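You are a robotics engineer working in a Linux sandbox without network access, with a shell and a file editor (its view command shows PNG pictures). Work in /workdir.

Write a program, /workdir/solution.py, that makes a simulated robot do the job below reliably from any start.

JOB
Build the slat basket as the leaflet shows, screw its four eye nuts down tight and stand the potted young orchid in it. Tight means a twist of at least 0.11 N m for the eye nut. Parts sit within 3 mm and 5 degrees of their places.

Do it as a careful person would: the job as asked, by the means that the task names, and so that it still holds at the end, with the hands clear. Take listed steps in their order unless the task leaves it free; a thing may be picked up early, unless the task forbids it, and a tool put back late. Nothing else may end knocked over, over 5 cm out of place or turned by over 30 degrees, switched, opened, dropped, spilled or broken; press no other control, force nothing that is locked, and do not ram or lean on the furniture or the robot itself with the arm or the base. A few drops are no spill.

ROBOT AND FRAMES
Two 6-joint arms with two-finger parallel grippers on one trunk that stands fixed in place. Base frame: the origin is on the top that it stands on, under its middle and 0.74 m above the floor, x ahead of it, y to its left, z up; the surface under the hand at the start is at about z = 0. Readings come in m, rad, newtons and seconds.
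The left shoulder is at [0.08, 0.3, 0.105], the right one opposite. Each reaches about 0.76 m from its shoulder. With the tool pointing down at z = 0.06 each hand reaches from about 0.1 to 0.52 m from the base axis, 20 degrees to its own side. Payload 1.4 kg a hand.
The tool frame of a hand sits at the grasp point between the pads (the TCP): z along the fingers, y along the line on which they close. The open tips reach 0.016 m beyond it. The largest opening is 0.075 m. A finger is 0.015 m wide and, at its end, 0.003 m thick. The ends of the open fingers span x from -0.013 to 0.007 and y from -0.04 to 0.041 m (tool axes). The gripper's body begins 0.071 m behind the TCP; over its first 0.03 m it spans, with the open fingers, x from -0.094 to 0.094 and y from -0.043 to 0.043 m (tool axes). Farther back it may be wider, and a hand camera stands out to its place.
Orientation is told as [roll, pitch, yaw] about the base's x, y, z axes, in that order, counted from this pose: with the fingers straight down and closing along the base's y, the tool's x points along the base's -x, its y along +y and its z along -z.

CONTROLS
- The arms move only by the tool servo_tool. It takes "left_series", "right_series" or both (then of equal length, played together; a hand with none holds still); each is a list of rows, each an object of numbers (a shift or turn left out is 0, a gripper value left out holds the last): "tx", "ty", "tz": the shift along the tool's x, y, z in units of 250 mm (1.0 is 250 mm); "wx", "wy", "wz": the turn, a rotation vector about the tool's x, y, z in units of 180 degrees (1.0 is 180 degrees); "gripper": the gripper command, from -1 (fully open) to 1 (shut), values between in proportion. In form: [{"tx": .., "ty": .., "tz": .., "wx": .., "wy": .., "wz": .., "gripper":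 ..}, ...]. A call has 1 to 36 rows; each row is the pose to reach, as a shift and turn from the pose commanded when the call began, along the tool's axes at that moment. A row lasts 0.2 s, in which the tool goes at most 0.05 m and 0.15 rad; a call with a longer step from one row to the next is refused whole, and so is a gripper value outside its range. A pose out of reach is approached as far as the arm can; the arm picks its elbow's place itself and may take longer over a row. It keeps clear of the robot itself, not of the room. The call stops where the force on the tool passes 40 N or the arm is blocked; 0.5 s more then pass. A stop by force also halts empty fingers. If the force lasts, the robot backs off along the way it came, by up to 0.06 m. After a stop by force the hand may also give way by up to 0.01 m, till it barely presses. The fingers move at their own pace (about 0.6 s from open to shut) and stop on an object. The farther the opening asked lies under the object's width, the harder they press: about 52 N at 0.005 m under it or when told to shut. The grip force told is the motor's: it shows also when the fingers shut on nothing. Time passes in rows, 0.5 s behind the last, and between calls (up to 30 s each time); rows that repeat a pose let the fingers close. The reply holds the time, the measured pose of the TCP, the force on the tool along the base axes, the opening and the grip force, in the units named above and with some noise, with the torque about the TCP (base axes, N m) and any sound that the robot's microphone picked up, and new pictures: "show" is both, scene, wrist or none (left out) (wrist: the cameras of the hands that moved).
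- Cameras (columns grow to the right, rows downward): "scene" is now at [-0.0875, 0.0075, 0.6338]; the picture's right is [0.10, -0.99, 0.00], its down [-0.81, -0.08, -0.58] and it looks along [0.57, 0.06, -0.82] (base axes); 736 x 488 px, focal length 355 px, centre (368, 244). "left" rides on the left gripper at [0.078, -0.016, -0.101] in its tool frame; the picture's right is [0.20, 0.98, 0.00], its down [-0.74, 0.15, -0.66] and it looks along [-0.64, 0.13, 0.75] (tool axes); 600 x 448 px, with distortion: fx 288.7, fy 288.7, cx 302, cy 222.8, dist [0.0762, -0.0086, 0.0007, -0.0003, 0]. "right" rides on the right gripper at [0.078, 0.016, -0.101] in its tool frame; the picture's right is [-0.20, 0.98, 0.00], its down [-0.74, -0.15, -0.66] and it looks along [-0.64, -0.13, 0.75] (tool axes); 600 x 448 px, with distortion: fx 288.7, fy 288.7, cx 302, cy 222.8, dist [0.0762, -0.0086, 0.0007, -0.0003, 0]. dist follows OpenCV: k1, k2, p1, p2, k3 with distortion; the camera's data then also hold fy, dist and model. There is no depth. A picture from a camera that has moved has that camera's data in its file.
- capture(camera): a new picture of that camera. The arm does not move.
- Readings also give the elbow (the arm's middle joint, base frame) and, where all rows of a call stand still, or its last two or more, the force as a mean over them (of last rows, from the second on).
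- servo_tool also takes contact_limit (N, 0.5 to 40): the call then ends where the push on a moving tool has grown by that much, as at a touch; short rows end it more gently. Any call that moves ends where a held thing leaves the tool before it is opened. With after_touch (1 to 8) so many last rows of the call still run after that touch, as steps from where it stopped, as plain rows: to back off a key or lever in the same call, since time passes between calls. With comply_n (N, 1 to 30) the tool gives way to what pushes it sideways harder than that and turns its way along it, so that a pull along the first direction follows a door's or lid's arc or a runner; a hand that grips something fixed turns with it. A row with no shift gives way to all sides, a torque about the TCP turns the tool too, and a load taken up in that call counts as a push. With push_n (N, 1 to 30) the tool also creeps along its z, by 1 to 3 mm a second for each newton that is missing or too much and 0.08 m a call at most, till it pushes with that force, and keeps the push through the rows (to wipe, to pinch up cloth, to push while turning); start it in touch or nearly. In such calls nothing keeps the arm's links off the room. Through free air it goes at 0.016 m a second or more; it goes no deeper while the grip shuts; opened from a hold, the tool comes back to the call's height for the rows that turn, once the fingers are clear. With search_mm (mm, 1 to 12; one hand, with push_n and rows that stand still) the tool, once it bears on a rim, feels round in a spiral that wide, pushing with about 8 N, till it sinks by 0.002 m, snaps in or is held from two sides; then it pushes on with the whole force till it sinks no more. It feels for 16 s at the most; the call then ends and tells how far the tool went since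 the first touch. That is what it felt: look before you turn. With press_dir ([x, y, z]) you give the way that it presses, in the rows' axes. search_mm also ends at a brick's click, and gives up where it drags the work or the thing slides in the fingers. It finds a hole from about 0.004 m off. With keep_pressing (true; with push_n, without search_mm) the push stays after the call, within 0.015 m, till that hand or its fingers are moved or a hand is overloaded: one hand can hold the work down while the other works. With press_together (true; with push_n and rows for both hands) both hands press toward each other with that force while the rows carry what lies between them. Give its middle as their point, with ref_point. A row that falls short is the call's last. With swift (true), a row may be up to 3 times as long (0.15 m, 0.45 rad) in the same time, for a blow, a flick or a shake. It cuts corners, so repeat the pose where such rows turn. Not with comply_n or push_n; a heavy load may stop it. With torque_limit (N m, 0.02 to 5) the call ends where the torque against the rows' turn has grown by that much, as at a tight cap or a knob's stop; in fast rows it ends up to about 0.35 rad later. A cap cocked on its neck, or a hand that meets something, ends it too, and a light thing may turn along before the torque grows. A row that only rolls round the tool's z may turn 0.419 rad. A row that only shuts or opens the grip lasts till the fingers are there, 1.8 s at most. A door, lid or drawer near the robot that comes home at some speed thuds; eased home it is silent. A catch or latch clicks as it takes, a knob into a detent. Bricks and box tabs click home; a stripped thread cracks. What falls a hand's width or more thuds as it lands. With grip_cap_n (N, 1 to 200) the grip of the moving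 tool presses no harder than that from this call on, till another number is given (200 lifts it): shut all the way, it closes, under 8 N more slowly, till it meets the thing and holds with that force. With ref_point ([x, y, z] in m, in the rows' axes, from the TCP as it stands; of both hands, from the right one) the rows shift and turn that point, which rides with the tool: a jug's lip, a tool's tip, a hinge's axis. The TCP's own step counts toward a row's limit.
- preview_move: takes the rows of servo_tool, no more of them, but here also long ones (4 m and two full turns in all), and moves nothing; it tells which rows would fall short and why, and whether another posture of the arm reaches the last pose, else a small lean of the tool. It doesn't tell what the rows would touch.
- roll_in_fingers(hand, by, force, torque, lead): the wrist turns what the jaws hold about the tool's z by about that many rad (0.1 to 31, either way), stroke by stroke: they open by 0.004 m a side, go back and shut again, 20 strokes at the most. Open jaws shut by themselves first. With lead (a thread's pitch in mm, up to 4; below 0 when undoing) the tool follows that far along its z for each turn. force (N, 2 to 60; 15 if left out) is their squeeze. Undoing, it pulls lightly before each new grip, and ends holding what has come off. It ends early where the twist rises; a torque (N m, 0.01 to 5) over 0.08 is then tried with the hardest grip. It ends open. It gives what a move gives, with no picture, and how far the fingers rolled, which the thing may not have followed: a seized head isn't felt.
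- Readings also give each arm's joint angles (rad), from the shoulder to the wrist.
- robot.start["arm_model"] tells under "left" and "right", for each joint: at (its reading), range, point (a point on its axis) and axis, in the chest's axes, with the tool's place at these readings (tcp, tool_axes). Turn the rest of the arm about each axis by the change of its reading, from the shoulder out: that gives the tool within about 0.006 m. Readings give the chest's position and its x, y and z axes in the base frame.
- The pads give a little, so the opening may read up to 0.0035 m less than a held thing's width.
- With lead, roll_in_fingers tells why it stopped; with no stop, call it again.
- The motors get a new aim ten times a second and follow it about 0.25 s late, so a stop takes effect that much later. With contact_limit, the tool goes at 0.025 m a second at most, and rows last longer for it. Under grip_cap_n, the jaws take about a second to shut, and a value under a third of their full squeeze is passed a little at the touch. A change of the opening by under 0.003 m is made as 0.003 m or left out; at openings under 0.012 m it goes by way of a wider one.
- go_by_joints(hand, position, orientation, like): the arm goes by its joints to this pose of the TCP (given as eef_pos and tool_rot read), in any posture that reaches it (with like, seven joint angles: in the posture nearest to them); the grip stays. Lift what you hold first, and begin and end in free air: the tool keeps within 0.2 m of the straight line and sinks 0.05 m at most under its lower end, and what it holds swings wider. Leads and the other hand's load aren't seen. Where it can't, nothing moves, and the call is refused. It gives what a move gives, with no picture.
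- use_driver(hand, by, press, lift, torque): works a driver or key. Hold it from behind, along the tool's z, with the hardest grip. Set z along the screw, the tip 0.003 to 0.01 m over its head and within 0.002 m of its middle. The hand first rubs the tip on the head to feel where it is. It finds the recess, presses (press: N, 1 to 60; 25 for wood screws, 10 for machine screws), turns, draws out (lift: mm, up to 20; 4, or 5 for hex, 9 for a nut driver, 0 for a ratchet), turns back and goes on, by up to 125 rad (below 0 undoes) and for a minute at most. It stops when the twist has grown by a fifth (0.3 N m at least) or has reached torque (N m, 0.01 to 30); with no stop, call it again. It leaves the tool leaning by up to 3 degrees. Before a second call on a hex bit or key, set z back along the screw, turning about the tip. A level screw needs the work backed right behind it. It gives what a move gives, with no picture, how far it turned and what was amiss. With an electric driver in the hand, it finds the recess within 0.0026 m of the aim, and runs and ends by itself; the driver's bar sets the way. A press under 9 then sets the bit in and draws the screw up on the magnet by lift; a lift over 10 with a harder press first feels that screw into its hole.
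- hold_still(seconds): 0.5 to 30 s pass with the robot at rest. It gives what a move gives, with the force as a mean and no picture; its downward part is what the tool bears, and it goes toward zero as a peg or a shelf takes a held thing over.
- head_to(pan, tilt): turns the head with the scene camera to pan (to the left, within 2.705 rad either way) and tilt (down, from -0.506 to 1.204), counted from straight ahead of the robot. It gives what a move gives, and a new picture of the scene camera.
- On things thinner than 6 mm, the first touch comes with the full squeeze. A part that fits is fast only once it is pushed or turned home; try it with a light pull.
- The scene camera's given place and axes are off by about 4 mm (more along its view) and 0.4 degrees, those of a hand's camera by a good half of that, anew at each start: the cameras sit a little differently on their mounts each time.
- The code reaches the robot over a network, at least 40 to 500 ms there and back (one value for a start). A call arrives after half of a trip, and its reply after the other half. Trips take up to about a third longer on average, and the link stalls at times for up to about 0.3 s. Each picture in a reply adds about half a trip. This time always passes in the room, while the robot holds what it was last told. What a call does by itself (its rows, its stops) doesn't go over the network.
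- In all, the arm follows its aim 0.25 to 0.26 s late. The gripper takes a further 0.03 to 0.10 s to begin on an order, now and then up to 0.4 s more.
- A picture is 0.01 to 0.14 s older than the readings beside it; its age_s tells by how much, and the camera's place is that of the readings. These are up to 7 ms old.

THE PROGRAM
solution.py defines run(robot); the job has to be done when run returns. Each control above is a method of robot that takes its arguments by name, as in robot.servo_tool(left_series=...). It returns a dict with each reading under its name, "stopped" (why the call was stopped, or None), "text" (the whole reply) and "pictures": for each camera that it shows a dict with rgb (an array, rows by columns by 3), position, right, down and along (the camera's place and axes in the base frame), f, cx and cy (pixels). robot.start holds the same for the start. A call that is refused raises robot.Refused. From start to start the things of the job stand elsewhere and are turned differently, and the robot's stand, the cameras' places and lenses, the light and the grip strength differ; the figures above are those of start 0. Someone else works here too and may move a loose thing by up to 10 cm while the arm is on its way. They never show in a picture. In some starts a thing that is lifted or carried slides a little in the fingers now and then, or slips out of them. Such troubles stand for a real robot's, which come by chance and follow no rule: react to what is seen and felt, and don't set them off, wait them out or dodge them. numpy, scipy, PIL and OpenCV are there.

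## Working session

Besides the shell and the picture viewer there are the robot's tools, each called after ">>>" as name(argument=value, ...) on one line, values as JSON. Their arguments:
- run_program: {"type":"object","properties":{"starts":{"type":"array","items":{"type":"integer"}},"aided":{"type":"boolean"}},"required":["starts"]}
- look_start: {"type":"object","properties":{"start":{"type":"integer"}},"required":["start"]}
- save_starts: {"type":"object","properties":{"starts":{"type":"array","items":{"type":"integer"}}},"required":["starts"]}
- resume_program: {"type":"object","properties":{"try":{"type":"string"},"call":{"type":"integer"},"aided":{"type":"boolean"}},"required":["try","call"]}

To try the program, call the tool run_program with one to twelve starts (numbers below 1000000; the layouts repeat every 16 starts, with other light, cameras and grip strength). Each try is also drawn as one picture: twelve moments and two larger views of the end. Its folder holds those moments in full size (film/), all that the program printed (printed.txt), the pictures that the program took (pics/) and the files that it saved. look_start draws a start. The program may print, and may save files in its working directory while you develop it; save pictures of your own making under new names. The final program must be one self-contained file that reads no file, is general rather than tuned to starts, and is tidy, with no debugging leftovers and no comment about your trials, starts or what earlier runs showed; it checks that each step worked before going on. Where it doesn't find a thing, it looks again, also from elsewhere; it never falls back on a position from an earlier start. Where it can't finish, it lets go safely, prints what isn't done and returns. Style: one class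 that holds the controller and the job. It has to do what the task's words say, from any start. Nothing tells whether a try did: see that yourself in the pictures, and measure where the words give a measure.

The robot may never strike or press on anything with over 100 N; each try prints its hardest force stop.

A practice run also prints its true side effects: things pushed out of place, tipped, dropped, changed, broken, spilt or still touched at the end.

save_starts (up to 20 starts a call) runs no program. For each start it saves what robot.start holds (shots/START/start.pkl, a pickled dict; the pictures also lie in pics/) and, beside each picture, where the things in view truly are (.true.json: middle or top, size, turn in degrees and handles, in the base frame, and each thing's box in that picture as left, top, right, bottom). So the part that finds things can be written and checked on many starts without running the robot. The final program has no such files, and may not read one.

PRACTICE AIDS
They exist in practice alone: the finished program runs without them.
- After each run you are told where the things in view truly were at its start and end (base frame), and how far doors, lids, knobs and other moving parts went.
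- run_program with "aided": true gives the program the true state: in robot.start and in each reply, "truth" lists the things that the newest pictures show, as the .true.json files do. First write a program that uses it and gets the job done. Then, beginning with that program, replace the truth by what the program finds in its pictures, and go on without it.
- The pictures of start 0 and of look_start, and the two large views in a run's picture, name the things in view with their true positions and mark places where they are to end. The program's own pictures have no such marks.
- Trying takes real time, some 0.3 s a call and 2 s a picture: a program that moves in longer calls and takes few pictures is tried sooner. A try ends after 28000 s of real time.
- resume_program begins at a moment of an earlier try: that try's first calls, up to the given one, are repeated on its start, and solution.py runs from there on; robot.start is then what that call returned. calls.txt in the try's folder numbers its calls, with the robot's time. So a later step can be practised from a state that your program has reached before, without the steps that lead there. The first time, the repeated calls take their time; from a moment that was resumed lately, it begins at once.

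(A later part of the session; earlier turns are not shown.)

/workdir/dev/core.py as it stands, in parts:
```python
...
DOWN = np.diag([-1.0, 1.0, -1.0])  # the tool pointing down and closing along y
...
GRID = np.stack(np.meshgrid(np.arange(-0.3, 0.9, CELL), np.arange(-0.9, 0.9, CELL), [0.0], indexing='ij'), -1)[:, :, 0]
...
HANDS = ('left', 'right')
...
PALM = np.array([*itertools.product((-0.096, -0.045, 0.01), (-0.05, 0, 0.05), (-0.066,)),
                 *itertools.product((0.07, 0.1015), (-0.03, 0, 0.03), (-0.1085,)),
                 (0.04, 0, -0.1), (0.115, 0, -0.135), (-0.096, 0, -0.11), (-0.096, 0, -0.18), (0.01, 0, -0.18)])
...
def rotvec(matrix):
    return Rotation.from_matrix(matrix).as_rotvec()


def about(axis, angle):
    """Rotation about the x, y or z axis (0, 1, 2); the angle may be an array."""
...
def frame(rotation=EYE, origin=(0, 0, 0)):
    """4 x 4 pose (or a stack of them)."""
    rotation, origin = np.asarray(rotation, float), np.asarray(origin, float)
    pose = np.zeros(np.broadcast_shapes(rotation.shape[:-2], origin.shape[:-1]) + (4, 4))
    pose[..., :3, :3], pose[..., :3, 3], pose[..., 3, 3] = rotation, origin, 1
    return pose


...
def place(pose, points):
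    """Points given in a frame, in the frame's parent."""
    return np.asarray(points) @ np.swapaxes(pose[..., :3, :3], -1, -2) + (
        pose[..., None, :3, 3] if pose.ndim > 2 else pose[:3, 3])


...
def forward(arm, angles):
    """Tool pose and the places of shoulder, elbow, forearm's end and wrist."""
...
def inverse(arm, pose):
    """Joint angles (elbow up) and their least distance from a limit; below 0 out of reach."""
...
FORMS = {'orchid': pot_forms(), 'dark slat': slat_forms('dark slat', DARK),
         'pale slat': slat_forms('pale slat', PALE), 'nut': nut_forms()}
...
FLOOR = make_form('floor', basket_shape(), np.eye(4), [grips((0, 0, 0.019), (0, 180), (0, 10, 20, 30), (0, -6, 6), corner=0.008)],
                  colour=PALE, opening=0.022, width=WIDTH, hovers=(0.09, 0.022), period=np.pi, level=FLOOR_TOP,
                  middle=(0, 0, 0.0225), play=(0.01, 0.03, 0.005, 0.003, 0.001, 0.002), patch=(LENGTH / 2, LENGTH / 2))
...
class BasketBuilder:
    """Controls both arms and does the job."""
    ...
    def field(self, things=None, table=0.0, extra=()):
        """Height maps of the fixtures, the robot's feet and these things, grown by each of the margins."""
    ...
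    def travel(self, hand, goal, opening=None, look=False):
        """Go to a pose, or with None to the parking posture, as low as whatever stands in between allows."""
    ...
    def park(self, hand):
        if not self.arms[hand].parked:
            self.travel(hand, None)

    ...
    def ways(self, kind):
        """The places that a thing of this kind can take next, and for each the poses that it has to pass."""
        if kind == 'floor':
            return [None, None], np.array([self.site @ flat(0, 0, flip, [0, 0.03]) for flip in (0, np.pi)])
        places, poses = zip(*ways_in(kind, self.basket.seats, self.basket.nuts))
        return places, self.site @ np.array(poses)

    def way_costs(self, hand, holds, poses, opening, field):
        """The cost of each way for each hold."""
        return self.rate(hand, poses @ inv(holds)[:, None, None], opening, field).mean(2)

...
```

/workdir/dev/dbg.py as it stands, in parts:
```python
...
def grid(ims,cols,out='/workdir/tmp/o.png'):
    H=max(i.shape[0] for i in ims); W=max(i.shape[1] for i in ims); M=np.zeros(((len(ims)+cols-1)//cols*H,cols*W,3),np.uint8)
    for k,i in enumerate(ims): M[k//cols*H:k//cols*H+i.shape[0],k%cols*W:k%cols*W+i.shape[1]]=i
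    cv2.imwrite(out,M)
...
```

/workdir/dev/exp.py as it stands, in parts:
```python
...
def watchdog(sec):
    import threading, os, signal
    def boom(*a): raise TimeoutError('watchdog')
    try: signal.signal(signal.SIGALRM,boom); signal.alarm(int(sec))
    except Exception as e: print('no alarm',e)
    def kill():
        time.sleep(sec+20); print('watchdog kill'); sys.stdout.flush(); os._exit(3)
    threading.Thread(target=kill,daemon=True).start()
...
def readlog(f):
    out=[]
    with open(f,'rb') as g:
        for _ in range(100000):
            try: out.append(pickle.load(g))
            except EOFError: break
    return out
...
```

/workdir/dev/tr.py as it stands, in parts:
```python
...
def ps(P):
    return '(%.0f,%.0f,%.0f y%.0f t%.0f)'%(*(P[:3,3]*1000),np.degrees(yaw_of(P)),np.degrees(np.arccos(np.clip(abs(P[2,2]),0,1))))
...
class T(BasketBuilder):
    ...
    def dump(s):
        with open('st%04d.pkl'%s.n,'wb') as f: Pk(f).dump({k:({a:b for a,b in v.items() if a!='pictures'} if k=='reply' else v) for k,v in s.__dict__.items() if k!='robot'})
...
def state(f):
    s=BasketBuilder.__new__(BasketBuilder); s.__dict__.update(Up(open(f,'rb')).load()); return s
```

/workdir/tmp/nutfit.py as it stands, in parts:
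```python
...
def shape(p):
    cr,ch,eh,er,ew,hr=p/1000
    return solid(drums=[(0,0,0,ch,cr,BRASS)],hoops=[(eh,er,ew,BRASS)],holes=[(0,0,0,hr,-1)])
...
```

```bash
cd /workdir/runs/028_start19 && python3 - <<'E'
import sys; sys.path.insert(0,'/workdir/dev')
from tr import *
L=readlog('log.pkl')
for n,c,kw,r in L:
    if 170<=n<=205 and r.get('truth') and kw.get('show')=='wrist':
        N=[t for t in r['truth'] if 'eye nut' in t['name'] and t['centre'][2]>0.015]; F=[t for t in r['truth'] if 'floor' in t['name']]
        print(n,[(t['centre'],t['yaw'],t['tilt']) for t in N],[(t['centre'],t['yaw']) for t in F], r['right_eef_pos'])
ims=[cv2.imread(f) for f in ('v0174_load.jpg','v0180_floor.jpg','v0191_floor.jpg','v0203_floor.jpg')]
grid(ims,2)
E
```

```text
170 [([0.288, -0.265, 0.018], 57.0, 0)] [([0.197, -0.06, 0.049], -105.0)] [0.2876, -0.2618, 0.0664]
174 [([0.288, -0.266, 0.053], 58.0, 0)] [([0.197, -0.06, 0.049], -105.0)] [0.2855, -0.2685, 0.0633]
175 [([0.23, -0.125, 0.124], 134.0, 2)] [([0.197, -0.06, 0.049], -105.0)] [0.2295, -0.1298, 0.1362]
176 [([0.23, -0.125, 0.12], 135.0, 2)] [([0.197, -0.06, 0.049], -105.0)] [0.229, -0.1293, 0.1318]
177 [([0.23, -0.125, 0.12], 135.0, 2)] [([0.197, -0.06, 0.049], -105.0)] [0.2291, -0.1293, 0.1318]
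178 [([0.23, -0.124, 0.119], 135.0, 2)] [([0.197, -0.06, 0.049], -105.0)] [0.2293, -0.1291, 0.1316]
180 [([0.23, -0.123, 0.115], 135.0, 2)] [([0.197, -0.06, 0.049], -105.0)] [0.2294, -0.128, 0.1274]
183 [([0.23, -0.123, 0.115], 135.0, 2)] [([0.197, -0.06, 0.049], -105.0)] [0.2297, -0.1286, 0.1274]
186 [([0.23, -0.124, 0.115], 135.0, 2)] [([0.197, -0.06, 0.049], -105.0)] [0.2294, -0.1288, 0.1276]
188 [([0.23, -0.124, 0.115], 135.0, 2)] [([0.197, -0.06, 0.049], -105.0)] [0.2295, -0.1289, 0.1276]
191 [([0.232, -0.124, 0.114], 135.0, 0)] [([0.196, -0.06, 0.049], -105.0)] [0.2305, -0.1287, 0.1262]
195 [([0.228, -0.123, 0.116], 135.0, 1)] [([0.194, -0.063, 0.049], -106.0)] [0.2271, -0.1275, 0.1275]
199 [([0.228, -0.128, 0.114], 134.0, 2)] [([0.193, -0.064, 0.049], -106.0)] [0.227, -0.1324, 0.1255]
203 [([0.225, -0.129, 0.116], 134.0, 2)] [([0.193, -0.064, 0.049], -106.0)] [0.2248, -0.1341, 0.1276]
205 [([0.135, -0.454, 0.045], 12.0, 1)] [([0.193, -0.064, 0.049], -106.0)] [0.134, -0.4556, 0.0582]
```

View /workdir/tmp/o.png

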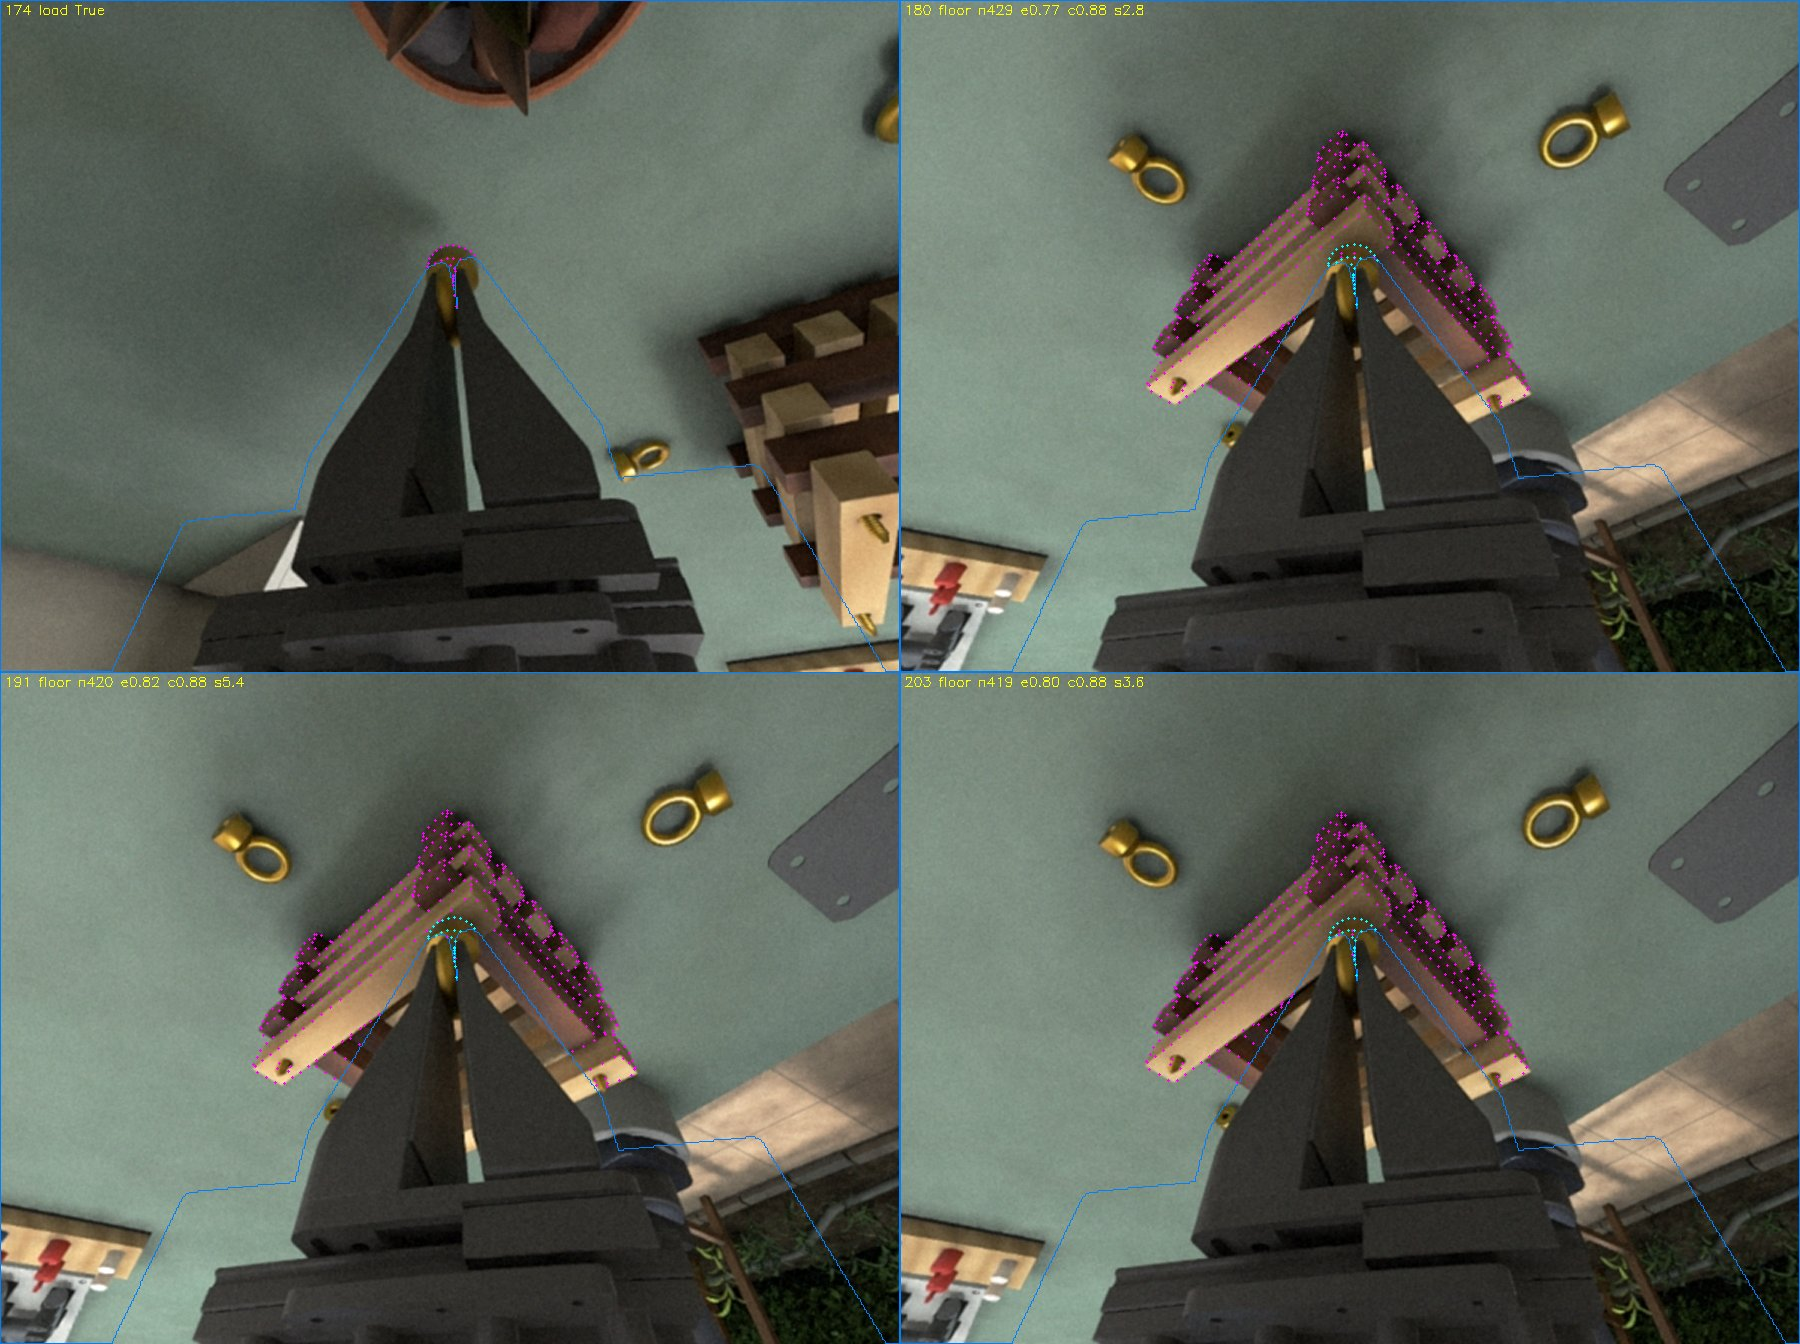

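```bash
cd /workdir/runs && cat > ../tmp/pl.py <<'E'
import sys; sys.path.insert(0,'/workdir/dev')
from tr import *
def fmap(s,F=None):
    H=(F or s.field())[0]; return cv2.resize(cv2.applyColorMap((np.clip(H/0.2,0,1)*255).astype(np.uint8)[::-1,::-1],cv2.COLORMAP_JET),None,fx=2,fy=2,interpolation=0)
ims=[]
for f,kind in (('028_start18/st0018.pkl','floor'),('028_start17/st0167.pkl','pale slat')):
    s=state(f); form=FLOOR if kind=='floor' else FORMS[kind][0]; ims.append(fmap(s)); print(ps(s.site))
    for h in HANDS:
        for F in (None,s.field([]),s.field(s.parts)):
            print(kind,h,s.way_costs(h,form.holds[form.fit],s.ways(kind)[1],form.width+0.012,F).min(0).round(1))
grid(ims,2)
E
python3 ../tmp/pl.py; ../tmp/lg 028_start17 151 156
```

```text
(215,-30,0 y90 t0)
floor left [0.1 0.1]
floor left [20.1 20.1]
floor left [20.1 20.1]
floor right [0.1 0.1]
floor right [20.1 20.1]
floor right [20.1 20.1]
(280,120,0 y136 t0)
pale slat left [0.1 0.1]
pale slat left [20.1 20.1]
pale slat left [20.1 20.1]
pale slat right [inf inf]
pale slat right [inf inf]
pale slat right [inf inf]
 151  393.1 > add pale slat
 151  393.1  > choose_grip [pale slat(457,-88,8 y141 t0)]
 151  393.1  < choose_grip [left pale slat(457,-88,8 y141 t0) 50] cpu 0.1
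 151  393.1  > take left pale slat(457,-88,8 y141 t0) 50
 152  396.4   sight pale slat n69 e0.94 c1.00 s6.1(470,-81,2 y142 t1) moved [12.2  7.3 -5.8] TRUE d(5.7,7.1) z8.0 yaw-39 tilt0
 153  398.7   sight pale slat n73 e0.97 c1.00 s0.7(473,-78,1 y142 t1) moved [ 3.   2.9 -1.2] TRUE d(8.7,10.0) z8.0 yaw-39 tilt0
 154  400.8   sight pale slat None moved [0. 0. 0.] TRUE d(8.7,10.0) z8.0 yaw-39 tilt0
 154  400.8  < take False cpu 2.0
 154  400.8  parts ['orchid(346,-34,0 y-0 t0)1.79', 'nut~(501,14,10 y100 t77)1.96', 'nut(335,-148,0 y80 t0)1.95', 'nut~(393,358,10 y-110 t77)1.94', 'nut~(407,33,10 y-150 t77)1.93'] missing [0, 0, 1, 0]
 154  400.8  !! Setback the pale slat is not where it was seen
 154  400.8 > survey
 156  407.2  > find_basket view
 156  407.2  < find_basket (280,120,0 y136 t0) cpu 0.8
 156  407.2  parts ['orchid(346,-34,0 y-0 t0)1.78', 'pale slat(482,-89,8 y142 t0)1.94', 'nut~(499,14,10 y100 t77)1.96', 'nut(336,-147,0 y80 t0)1.95', 'nut~(407,32,10 y-150 t77)1.93', 'nut~(394,360,10 y-100 t77)
 156  407.2 > add pale slat
 156  407.2  > choose_grip [pale slat(482,-89,8 y142 t0)]
 156  407.2  < choose_grip [right pale slat(482,-89,8 y142 t0) 19] cpu 0.1
 156  407.2  > take right pale slat(482,-89,8 y142 t0) 19
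```

View /workdir/tmp/o.png

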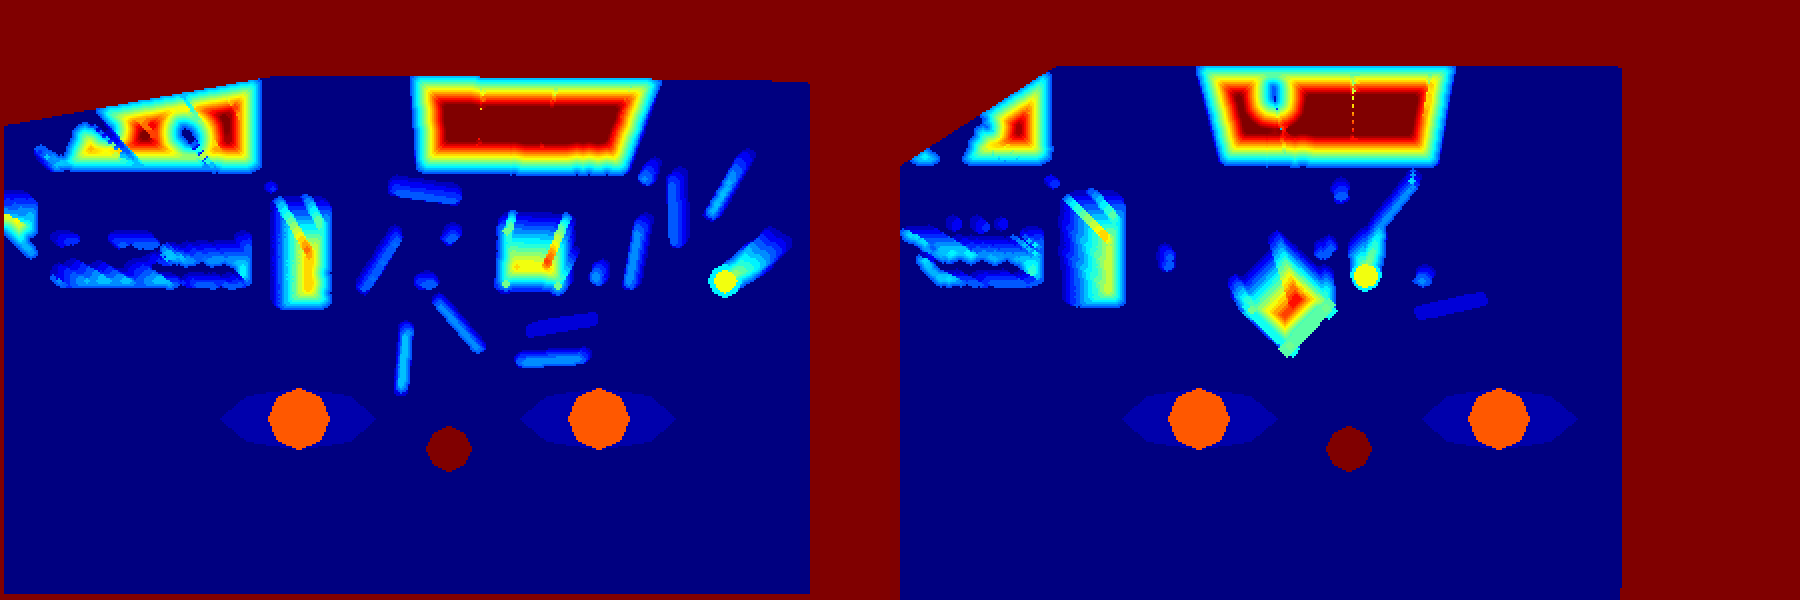

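```bash
cd /workdir/runs/028_start17 && python3 - <<'E'
import sys; sys.path.insert(0,'/workdir/dev')
from tr import *
import glob
ims=[cv2.imread(f) for f in sorted(glob.glob('v015[2346]_*.jpg'))]; print(sorted(glob.glob('v015[2346]_*.jpg')))
ims=[cv2.resize(i,None,fx=0.7,fy=0.7) for i in ims]
grid(ims,3)
E
../../tmp/lg 028_start17 150 154 all; grep -h 'sight [dp]' ../028_start1[79]/out.txt | head -42 | sed 's/.*sight//' | cut -c1-120
```

```text
['v0152_slat.jpg', 'v0153_slat.jpg', 'v0154_parts.jpg', 'v0154_slat.jpg', 'v0156_parts.jpg']
 150  391.6    . L 2 {'contact_limit': 10} (237,88,95 y137 t20) F [-0.7, -0.3, 5.6] Tz 0.02 w 0.0149 ['stops so far: 1, the hardest at 40 N']
 150  391.6   < lower 0.0010 cpu 0.0
 151  393.1   . L 3  (237,89,94 y137 t20) F [-0.6, -0.3, -0.3] Tz 0.01 w 0.0301 ['stops so far: 1, the hardest at 40 N']
 151  393.1 > add pale slat
 151  393.1  > choose_grip [pale slat(457,-88,8 y141 t0)]
 151  393.1  < choose_grip [left pale slat(457,-88,8 y141 t0) 50] cpu 0.1
 151  393.1  > take left pale slat(457,-88,8 y141 t0) 50
 152  396.4   . L 12  (447,-86,69 y142 t31) F [3.8, -1.1, 20.3] Tz -0.15 w 0.036 ['stops so far: 1, the hardest at 40 N']
 152  396.4   sight pale slat n69 e0.94 c1.00 s6.1(470,-81,2 y142 t1) moved [12.2  7.3 -5.8] TRUE d(5.7,7.1) z8.0 yaw-39 tilt0
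 153  398.7   . L 3  (448,-81,62 y145 t29) F [-1.2, -0.3, 21.1] Tz 0.14 w 0.036 ['stops so far: 1, the hardest at 40 N']
 153  398.7   sight pale slat n73 e0.97 c1.00 s0.7(473,-78,1 y142 t1) moved [ 3.   2.9 -1.2] TRUE d(8.7,10.0) z8.0 yaw-39 tilt0
 154  400.8   . L 3  (448,-77,57 y145 t28) F [-0.4, -1.8, 23.6] Tz 0.12 w 0.036 ['stops so far: 1, the hardest at 40 N']
 154  400.8   sight pale slat None moved [0. 0. 0.] TRUE d(8.7,10.0) z8.0 yaw-39 tilt0
 154  400.8  < take False cpu 2.0
 154  400.8  parts ['orchid(346,-34,0 y-0 t0)1.79', 'nut~(501,14,10 y100 t77)1.96', 'nut(335,-148,0 y80 t0)1.95', 'nut~(393,358,10 y-110 t77)1.94', 'nut~(407,33,10 y-150 t77)1.93'] missing [0, 0, 1, 0]
 154  400.8  !! Setback the pale slat is not where it was seen
 154  400.8 > survey
 dark slat n55 e0.84 c0.86 s13.3(575,339,-0 y18 t1) moved [-21.2   5.1  -8. ] TRUE d(-0.4,14.7) z8.0 yaw17 tilt0
 dark slat n63 e0.84 c0.97 s0.1(575,340,-1 y18 t1) moved [ 0.1  0.9 -0.3] TRUE d(-0.3,15.6) z8.0 yaw17 tilt0
 dark slat n81 e0.70 c0.98 s7.1(233,350,5 y172 t0) moved [-14.1   4.7  -2. ] TRUE d(-2.5,11.6) z8.0 yaw172 tilt0
 dark slat n84 e0.82 c0.98 s3.8(234,350,4 y172 t1) moved [ 1.8  0.4 -1.6] TRUE d(-0.7,11.9) z8.0 yaw172 tilt0
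 pale slat n71 e0.97 c1.00 s3.2(264,-195,11 y69 t1) moved [-3.3  4.8  3.8] TRUE d(8.7,3.2) z8.0 yaw-112 tilt0
 pale slat n64 e0.64 c0.98 s10.9(564,-277,5 y133 t0) moved [-21.4  -2.1  -3. ] TRUE d(-1.5,-5.1) z8.0 yaw-47 tilt0
 pale slat n59 e0.80 c0.97 s1.4(561,-276,3 y133 t0) moved [-2.4  1.1 -1. ] TRUE d(-3.9,-4.0) z8.0 yaw-47 tilt0
 dark slat n59 e0.59 c0.93 s8.6(372,213,4 y94 t0) moved [-10.9  -1.7  -3.2] TRUE d(3.6,4.1) z8.0 yaw-86 tilt0
 dark slat n79 e0.87 c0.99 s5.0(372,217,2 y94 t0) moved [ 0.6  3.8 -2.3] TRUE d(4.2,7.9) z8.0 yaw-86 tilt0
 dark slat n58 e0.59 c0.98 s10.7(451,231,3 y94 t0) moved [-14.9  -0.8  -4.6] TRUE d(1.6,5.6) z8.0 yaw-86 tilt0
 dark slat n61 e0.84 c0.97 s4.8(450,235,-0 y94 t1) moved [-0.3  4.  -3. ] TRUE d(1.3,9.6) z8.0 yaw-86 tilt0
 pale slat n79 e0.54 c0.80 s4.4(484,-109,6 y141 t0) moved [-11.2  -9.3  -1.4] TRUE d(20.3,-20.9) z8.0 yaw-39 tilt0
 pale slat None moved [0. 0. 0.] TRUE d(20.3,-20.9) z8.0 yaw-39 tilt0
 pale slat n64 e0.95 c0.91 s11.2(377,-149,4 y89 t0) moved [-20.5   0.7  -3.1] TRUE d(-5.4,-0.5) z8.0 yaw-91 tilt0
 pale slat n72 e0.97 c0.95 s0.2(376,-148,5 y89 t0) moved [-0.4  1.4  0.3] TRUE d(-5.8,1.0) z8.0 yaw-91 tilt0
 pale slat n68 e0.91 c1.00 s3.8(191,-150,9 y-10 t0) moved [16.4 -0.1  1.7] TRUE d(9.1,1.8) z8.0 yaw170 tilt0
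 pale slat n67 e0.87 c1.00 s0.2(191,-150,10 y-10 t0) moved [0.1 0.4 0.4] TRUE d(9.3,2.3) z8.0 yaw170 tilt0
 pale slat n69 e0.94 c1.00 s6.1(470,-81,2 y142 t1) moved [12.2  7.3 -5.8] TRUE d(5.7,7.1) z8.0 yaw-39 tilt0
 pale slat n73 e0.97 c1.00 s0.7(473,-78,1 y142 t1) moved [ 3.   2.9 -1.2] TRUE d(8.7,10.0) z8.0 yaw-39 tilt0
 pale slat None moved [0. 0. 0.] TRUE d(8.7,10.0) z8.0 yaw-39 tilt0
 pale slat n68 e0.57 c0.97 s11.2(463,-92,4 y141 t0) moved [-18.6  -3.5  -3.1] TRUE d(-0.5,-4.3) z8.0 yaw-39 tilt0
 pale slat n60 e1.00 c0.96 s2.5(458,-87,5 y141 t0) moved [-5.3  4.9  0.3] TRUE d(-5.8,0.6) z8.0 yaw-39 tilt0
 pale slat n63 e0.94 c0.92 s1.5(284,-205,6 y-79 t0) moved [-1.5 -0.7 -1.7] TRUE d(-5.8,-0.2) z8.0 yaw101 tilt0
 pale slat n63 e0.95 c0.94 s1.5(283,-205,6 y-77 t0) moved [-2.4 -0.1 -1.7] TRUE d(-6.7,0.4) z8.0 yaw103 tilt0
 pale slat n63 e0.95 c0.92 s1.1(286,-204,6 y-77 t0) moved [-0.2  1.  -1.5] TRUE d(-5.4,-0.5) z8.0 yaw103 tilt0
 pale slat n63 e0.95 c0.91 s1.5(284,-203,6 y-77 t0) moved [-1.4  1.9 -1.7] TRUE d(-6.7,0.4) z8.0 yaw103 tilt0
 pale slat n63 e0.94 c0.91 s1.3(285,-204,6 y-77 t0) moved [-0.9  0.2 -1.6] TRUE d(-6.1,-0.3) z8.0 yaw103 tilt0
 pale slat n63 e0.94 c0.93 s1.4(284,-203,6 y-77 t0) moved [-1.3  1.1 -1.6] TRUE d(-6.6,-0.5) z8.0 yaw103 tilt0
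 pale slat n63 e0.95 c0.91 s1.3(284,-203,6 y-77 t0) moved [-1.3  1.2 -1.5] TRUE d(-6.6,0.7) z8.0 yaw103 tilt0
 pale slat n63 e0.95 c0.91 s1.4(284,-204,6 y-77 t0) moved [-1.8  0.5 -1.6] TRUE d(-6.0,-1.0) z8.0 yaw103 tilt0
 pale slat n63 e0.95 c0.91 s1.2(283,-203,6 y-77 t0) moved [-2.4  1.9 -1.4] TRUE d(-6.6,0.4) z8.0 yaw103 tilt0
 pale slat n63 e0.97 c0.91 s1.3(284,-204,6 y-77 t0) moved [-1.3  0.2 -1.6] TRUE d(-6.5,-0.4) z8.0 yaw103 tilt0
 pale slat n63 e0.97 c0.93 s1.0(284,-204,6 y-77 t0) moved [-2.1  1.  -1.4] TRUE d(-6.3,-0.6) z8.0 yaw103 tilt0
 pale slat n63 e0.97 c0.92 s0.7(284,-204,6 y-77 t0) moved [-1.5  0.7 -1.1] TRUE d(-6.8,-0.8) z8.0 yaw103 tilt0
 pale slat n63 e0.95 c0.92 s1.3(286,-204,6 y-77 t0) moved [-0.1  0.2 -1.6] TRUE d(-6.4,-1.3) z8.0 yaw103 tilt0
 pale slat n63 e0.97 c0.93 s1.6(284,-203,6 y-77 t0) moved [-1.4  1.7 -1.7] TRUE d(-5.6,0.2) z8.0 yaw103 tilt0
 pale slat n63 e0.97 c0.93 s1.0(284,-204,6 y-77 t0) moved [-1.3  0.9 -1.3] TRUE d(-5.6,-0.7) z8.0 yaw103 tilt0
 pale slat n63 e0.95 c0.91 s1.0(285,-204,6 y-77 t0) moved [-1.2  0.1 -1.4] TRUE d(-6.4,-0.4) z8.0 yaw103 tilt0
 pale slat n63 e0.95 c0.94 s1.0(284,-204,6 y-77 t0) moved [-1.3  0.2 -1.4] TRUE d(-6.6,-0.4) z8.0 yaw103 tilt0
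 pale slat n63 e0.95 c0.92 s1.3(285,-204,6 y-77 t0) moved [-0.9  0.4 -1.6] TRUE d(-6.1,-0.1) z8.0 yaw103 tilt0
 pale slat n63 e0.95 c0.89 s1.3(286,-204,6 y-77 t0) moved [-0.2  0.9 -1.6] TRUE d(-5.4,-0.6) z8.0 yaw103 tilt0
 pale slat n63 e0.95 c0.93 s1.2(284,-203,6 y-77 t0) moved [-1.6  1.6 -1.5] TRUE d(-6.9,0.0) z8.0 yaw103 tilt0
```

View /workdir/tmp/o.png

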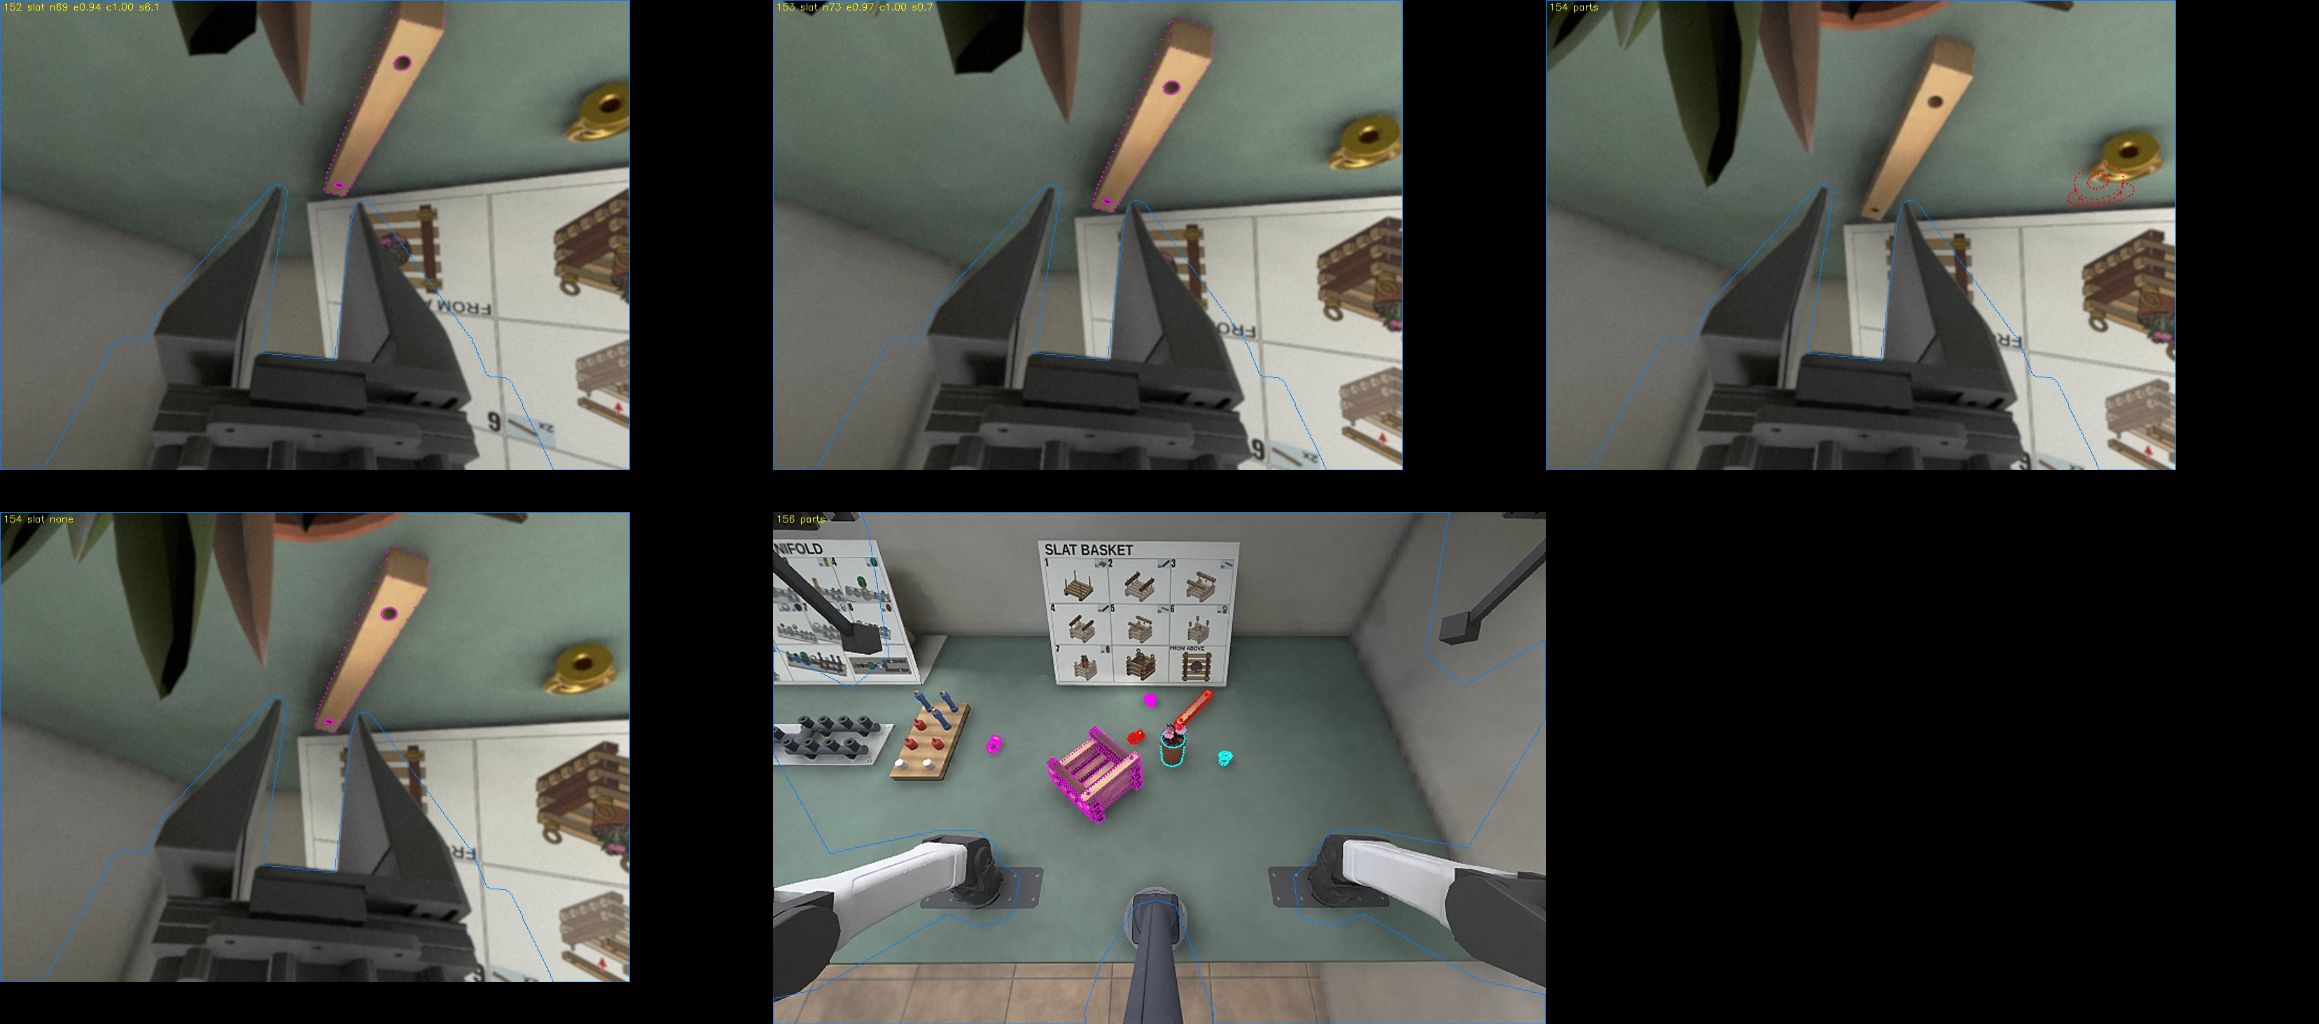

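```bash
cd /workdir/runs && n=$(grep -m1 'stops so far' 028_start17/out.txt | awk '{print $1}'); W=260 ../tmp/lg 028_start17 $((n-6)) $((n+2)) all; grep -c '< compare' 028_start19/out.txt;  grep -e '< onto_rods' -e '> onto_rods' -e '< compare' 028_start17/out.txt | cut -c1-110 | head -60
```

```text
  70  203.1   . R 15  (272,64,144 y-91 t26) F [0.3, 2.4, 0.4] Tz -0.01 w 0.075 
  70  203.1   sight floor n488 e0.90 c0.94 s1.2(267,117,0 y136 t0) moved [-0.2 -0.8  0.4] TRUE d(-3.1,0.4) z49.0 yaw136 tilt0
  71  206.6   . R 9  (274,64,148 y-91 t39) F [0.5, 0.6, 1.0] Tz -0.01 w 0.075 
  71  206.6   sight floor n523 e0.85 c0.93 s3.3(268,117,-2 y136 t0) moved [ 0.4 -1.4 -2.2] TRUE d(-2.0,0.4) z49.0 yaw136 tilt0
  71  206.6  > choose_grip [pale slat(397,-150,8 y89 t0) pale slat(585,-275,8 y133 t0) pale slat(495,-100,8 y141 t0)]
  71  206.6  < choose_grip [right pale slat(585,-275,8 y133 t0) 29] cpu 0.3
  71  206.6  > take right pale slat(585,-275,8 y133 t0) 29
  72  213.0   . R 22  (577,-274,61 y133 t25) F [2.6, 0.4, 0.8] Tz 0.01 w 0.036 
  72  213.0   sight pale slat n64 e0.64 c0.98 s10.9(564,-277,5 y133 t0) moved [-21.4  -2.1  -3. ] TRUE d(-1.5,-5.1) z8.0 yaw-47 tilt0
  73  215.0   . R 3  (556,-276,57 y133 t25) F [2.5, 0.6, 0.5] Tz -0.04 w 0.036 
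  73  215.0   sight pale slat n59 e0.80 c0.97 s1.4(561,-276,3 y133 t0) moved [-2.4  1.1 -1. ] TRUE d(-3.9,-4.0) z8.0 yaw-47 tilt0
  73  215.0   > grasp right pale slat(561,-276,3 y133 t0) 29
  74  217.2    . R 3  (554,-275,37 y133 t25) F [0.5, -0.2, 0.3] Tz -0.03 w 0.036 
  74  217.2    > lower right (554,-275,21 y133 t24) 0 0.1200 8
  75  218.5     . R 3 {'contact_limit': 8} (555,-275,21 y133 t24) F [-1.1, -0.2, 0.1] Tz 0.02 w 0.036 
  75  218.5    < lower -0.0003 cpu 0.0
  76  219.5    . R 3 {'grip_cap_n': 200} (557,-274,23 y133 t25) F [-0.9, -0.8, 0.5] Tz -0.01 w 0.0149 ['stops so far: 1, the hardest at 40 N', 'stopped in row 1 (right hand): the force on the tool passed its limit at 40 N (the readings are from after the stop)
  77  220.8    . R 3  (553,-275,54 y133 t24) F [0.6, -0.4, -1.0] Tz 0.03 w 0.0149 ['stops so far: 1, the hardest at 40 N']
  77  220.8    sight_load True [ 0.  -1.3  0.4] [ 2.  -0.3 -0.3]
  77  220.8  < take True cpu 1.9
  77  220.8  > choose_way right
  77  220.8  < choose_way [[1 1] (0,52,52 y180 t0)] cpu 0.0
  77  220.8  > thread_slat right [1 1] (0,52,52 y180 t0)
  77  220.8   > onto_rods right (0,52,8 y180 t0) [-0.052   0.     -0.0075  0.052   0.     -0.0075] 0.0930 0.1000 5
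  78  228.1    . R 30  (233,78,137 y-44 t19) F [0.5, 0.2, 0.5] Tz 0.01 w 0.0149 ['stops so far: 1, the hardest at 40 N']
  78  228.1    > compare right 0.0060
  78  228.1     sight_load True [ 0.   0.1 -0.1] [ 0.  -0.1 -0.1]
  78  228.1     sight floor n309 e0.86 c0.92 s0.5(266,118,0 y136 t0) moved [-0.8  0.1  0.4] TRUE d(-3.5,1.2) z49.0 yaw136 tilt0
  78  228.1    < compare [(266,118,0 y136 t0) (1,53,117 y-180 t1)] cpu 1.2
37
  28   90.4   > onto_rods left (-52,0,8 y90 t0) [-0.052   0.     -0.0075  0.052   0.     -0.0075] 0.0930 0.100
  29   97.2    < compare [(271,124,-3 y135 t0) (-55,-4,120 y90 t0)] cpu 1.0
  30   99.5    < compare [(271,122,-4 y134 t0) (-52,-3,112 y90 t0)] cpu 1.2
  31  101.9    < compare [(271,122,-3 y134 t0) (-53,-1,112 y90 t0)] cpu 0.9
  33  105.2    < compare [(271,122,-4 y134 t0) (-53,-0,104 y90 t1)] cpu 1.5
  37  111.0    < compare [(270,122,-4 y134 t0) (-52,2,93 y90 t0)] cpu 1.3
  37  111.0   < onto_rods (270,122,-4 y134 t0) cpu 6.2
  46  132.2   > onto_rods left (52,0,8 y90 t0) [-0.052   0.     -0.0075  0.052   0.     -0.0075] 0.0930 0.1000
  47  135.8    < compare [(271,123,-5 y135 t1) (53,3,121 y90 t1)] cpu 1.3
  48  138.4    < compare [(272,124,-5 y135 t1) (52,2,111 y90 t0)] cpu 1.2
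  50  142.1    < compare [(271,124,-4 y135 t1) (51,-0,100 y90 t0)] cpu 1.6
  50  142.1   < onto_rods (271,124,-4 y135 t1) cpu 4.2
  57  161.8   > onto_rods left (0,-52,8 y0 t0) [-0.052   0.     -0.0075  0.052   0.     -0.0075] 0.0930 0.1000
  58  165.9    < compare [(274,124,-3 y136 t0) (2,-46,119 y-1 t1)] cpu 1.1
  59  168.3    < compare [(274,124,-3 y136 t0) (0,-49,114 y-0 t1)] cpu 1.9
  60  171.4    < compare [(274,124,-4 y136 t0) (-0,-52,112 y0 t1)] cpu 1.7
  63  176.5    < compare [(275,125,-4 y136 t0) (-0,-52,92 y-1 t0)] cpu 1.6
  63  176.5   < onto_rods (275,125,-4 y136 t0) cpu 6.6
  77  220.8   > onto_rods right (0,52,8 y180 t0) [-0.052   0.     -0.0075  0.052   0.     -0.0075] 0.0930 0.10
  78  228.1    < compare [(266,118,0 y136 t0) (1,53,117 y-180 t1)] cpu 1.2
  81  232.6    < compare [(266,118,0 y136 t0) (3,53,104 y-180 t0)] cpu 1.4
  84  237.4    < compare [(265,119,0 y136 t0) (1,53,103 y180 t0)] cpu 2.2
  88  243.9    < compare [(265,119,0 y136 t0) (1,53,94 y-180 t0)] cpu 1.2
  88  243.9   < onto_rods (265,119,0 y136 t0) cpu 6.3
  99  269.2   > onto_rods left (52,0,8 y90 t0) [-0.052   0.     -0.0075  0.052   0.     -0.0075] 0.0930 0.1000
 100  274.9    < compare [(273,125,-3 y136 t1) (54,12,119 y90 t1)] cpu 1.6
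 101  277.7    < compare [(273,126,-4 y136 t1) (52,2,112 y90 t0)] cpu 1.4
 102  280.3    < compare [(273,126,-3 y136 t1) (52,1,111 y90 t0)] cpu 1.2
 105  285.0    < compare [(273,125,-4 y136 t1) (52,-0,92 y90 t1)] cpu 1.4
 105  285.0   < onto_rods (273,125,-4 y136 t1) cpu 5.9
 114  304.4   > onto_rods left (-52,-0,8 y90 t0) [-0.052   0.     -0.0075  0.052   0.     -0.0075] 0.0930 0.10
 115  310.4    < compare [(272,125,-3 y136 t1) (-51,2,121 y90 t1)] cpu 2.0
 116  313.7    < compare [(272,125,-3 y136 t1) (-52,1,112 y90 t0)] cpu 1.1
 119  318.0    < compare [(272,124,-3 y136 t1) (-51,0,93 y90 t1)] cpu 1.0
 119  318.0   < onto_rods (272,124,-3 y136 t1) cpu 4.5
 145  377.2   > onto_rods left (0,52,8 y180 t0) [-0.052   0.     -0.0075  0.052   0.     -0.0075] 0.0930 0.100
 146  381.6    < compare [(275,123,-1 y136 t0) (5,54,117 y-180 t2)] cpu 1.6
 147  384.4    < compare [(275,123,-1 y136 t0) (1,54,109 y-180 t0)] cpu 1.3
 149  388.2    < compare [(275,123,-1 y136 t0) (-1,52,91 y179 t1)] cpu 2.2
 149  388.2   < onto_rods (275,123,-1 y136 t0) cpu 5.3
```

```bash
cd /workdir && cat > solution.py <<'E'
import sys; sys.path.insert(0, '/workdir/dev')
from tr import *
def run(robot):
    watchdog(420); s=BasketBuilder(robot); s.fixtures=np.zeros(GRID.shape[:2],np.float32); h='left'; arm=s.arms[h]; s.park('right')
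    seed=int(robot.start['pictures']['scene']['rgb'].sum())%100000; rng=np.random.default_rng(seed); out=[]; t0=time.time()
    s.travel(h,frame(DOWN,(0.3,0.2,0.15)))
    for k in range(200000):
        if len(out)>=500 or time.time()-t0>200: break
        P=frame(about(2,rng.uniform(0,6.28))@about(1,-rng.uniform(-0.6,0.85))@about(0,rng.uniform(-0.3,0.3))@DOWN,rng.uniform((0.03,-0.25,0.02),(0.35,0.55,0.2)))
        a,m=inverse(arm,P)
        if m<0.06: continue
        J=forward(arm,a)[1]; pts=np.vstack([place(P,PALM),J[2:],P[None,:3,3]])
        dc=norm(pts[:,:2],axis=1).min(); db=norm(pts[:,:2]-arm.base[:2],axis=1).min()
        if not(0.02<dc<0.11 or 0.03<db<0.13): continue
        st=inv(arm.aim)@P; v=np.r_[st[:3,3]/0.25,rotvec(st[:3,:3])/np.pi]
        try: r=robot.preview_move(left_series=[dict(zip(('tx','ty','tz','wx','wy','wz'),v.tolist()))])
        except robot.Refused as e: r={'text':'REF '+str(e)}
        out.append((P,r['text']))
    pickle.dump(out,open('prev.pkl','wb')); print(len(out),list(r.keys())[:6])
E
```

```text
(no output)
```

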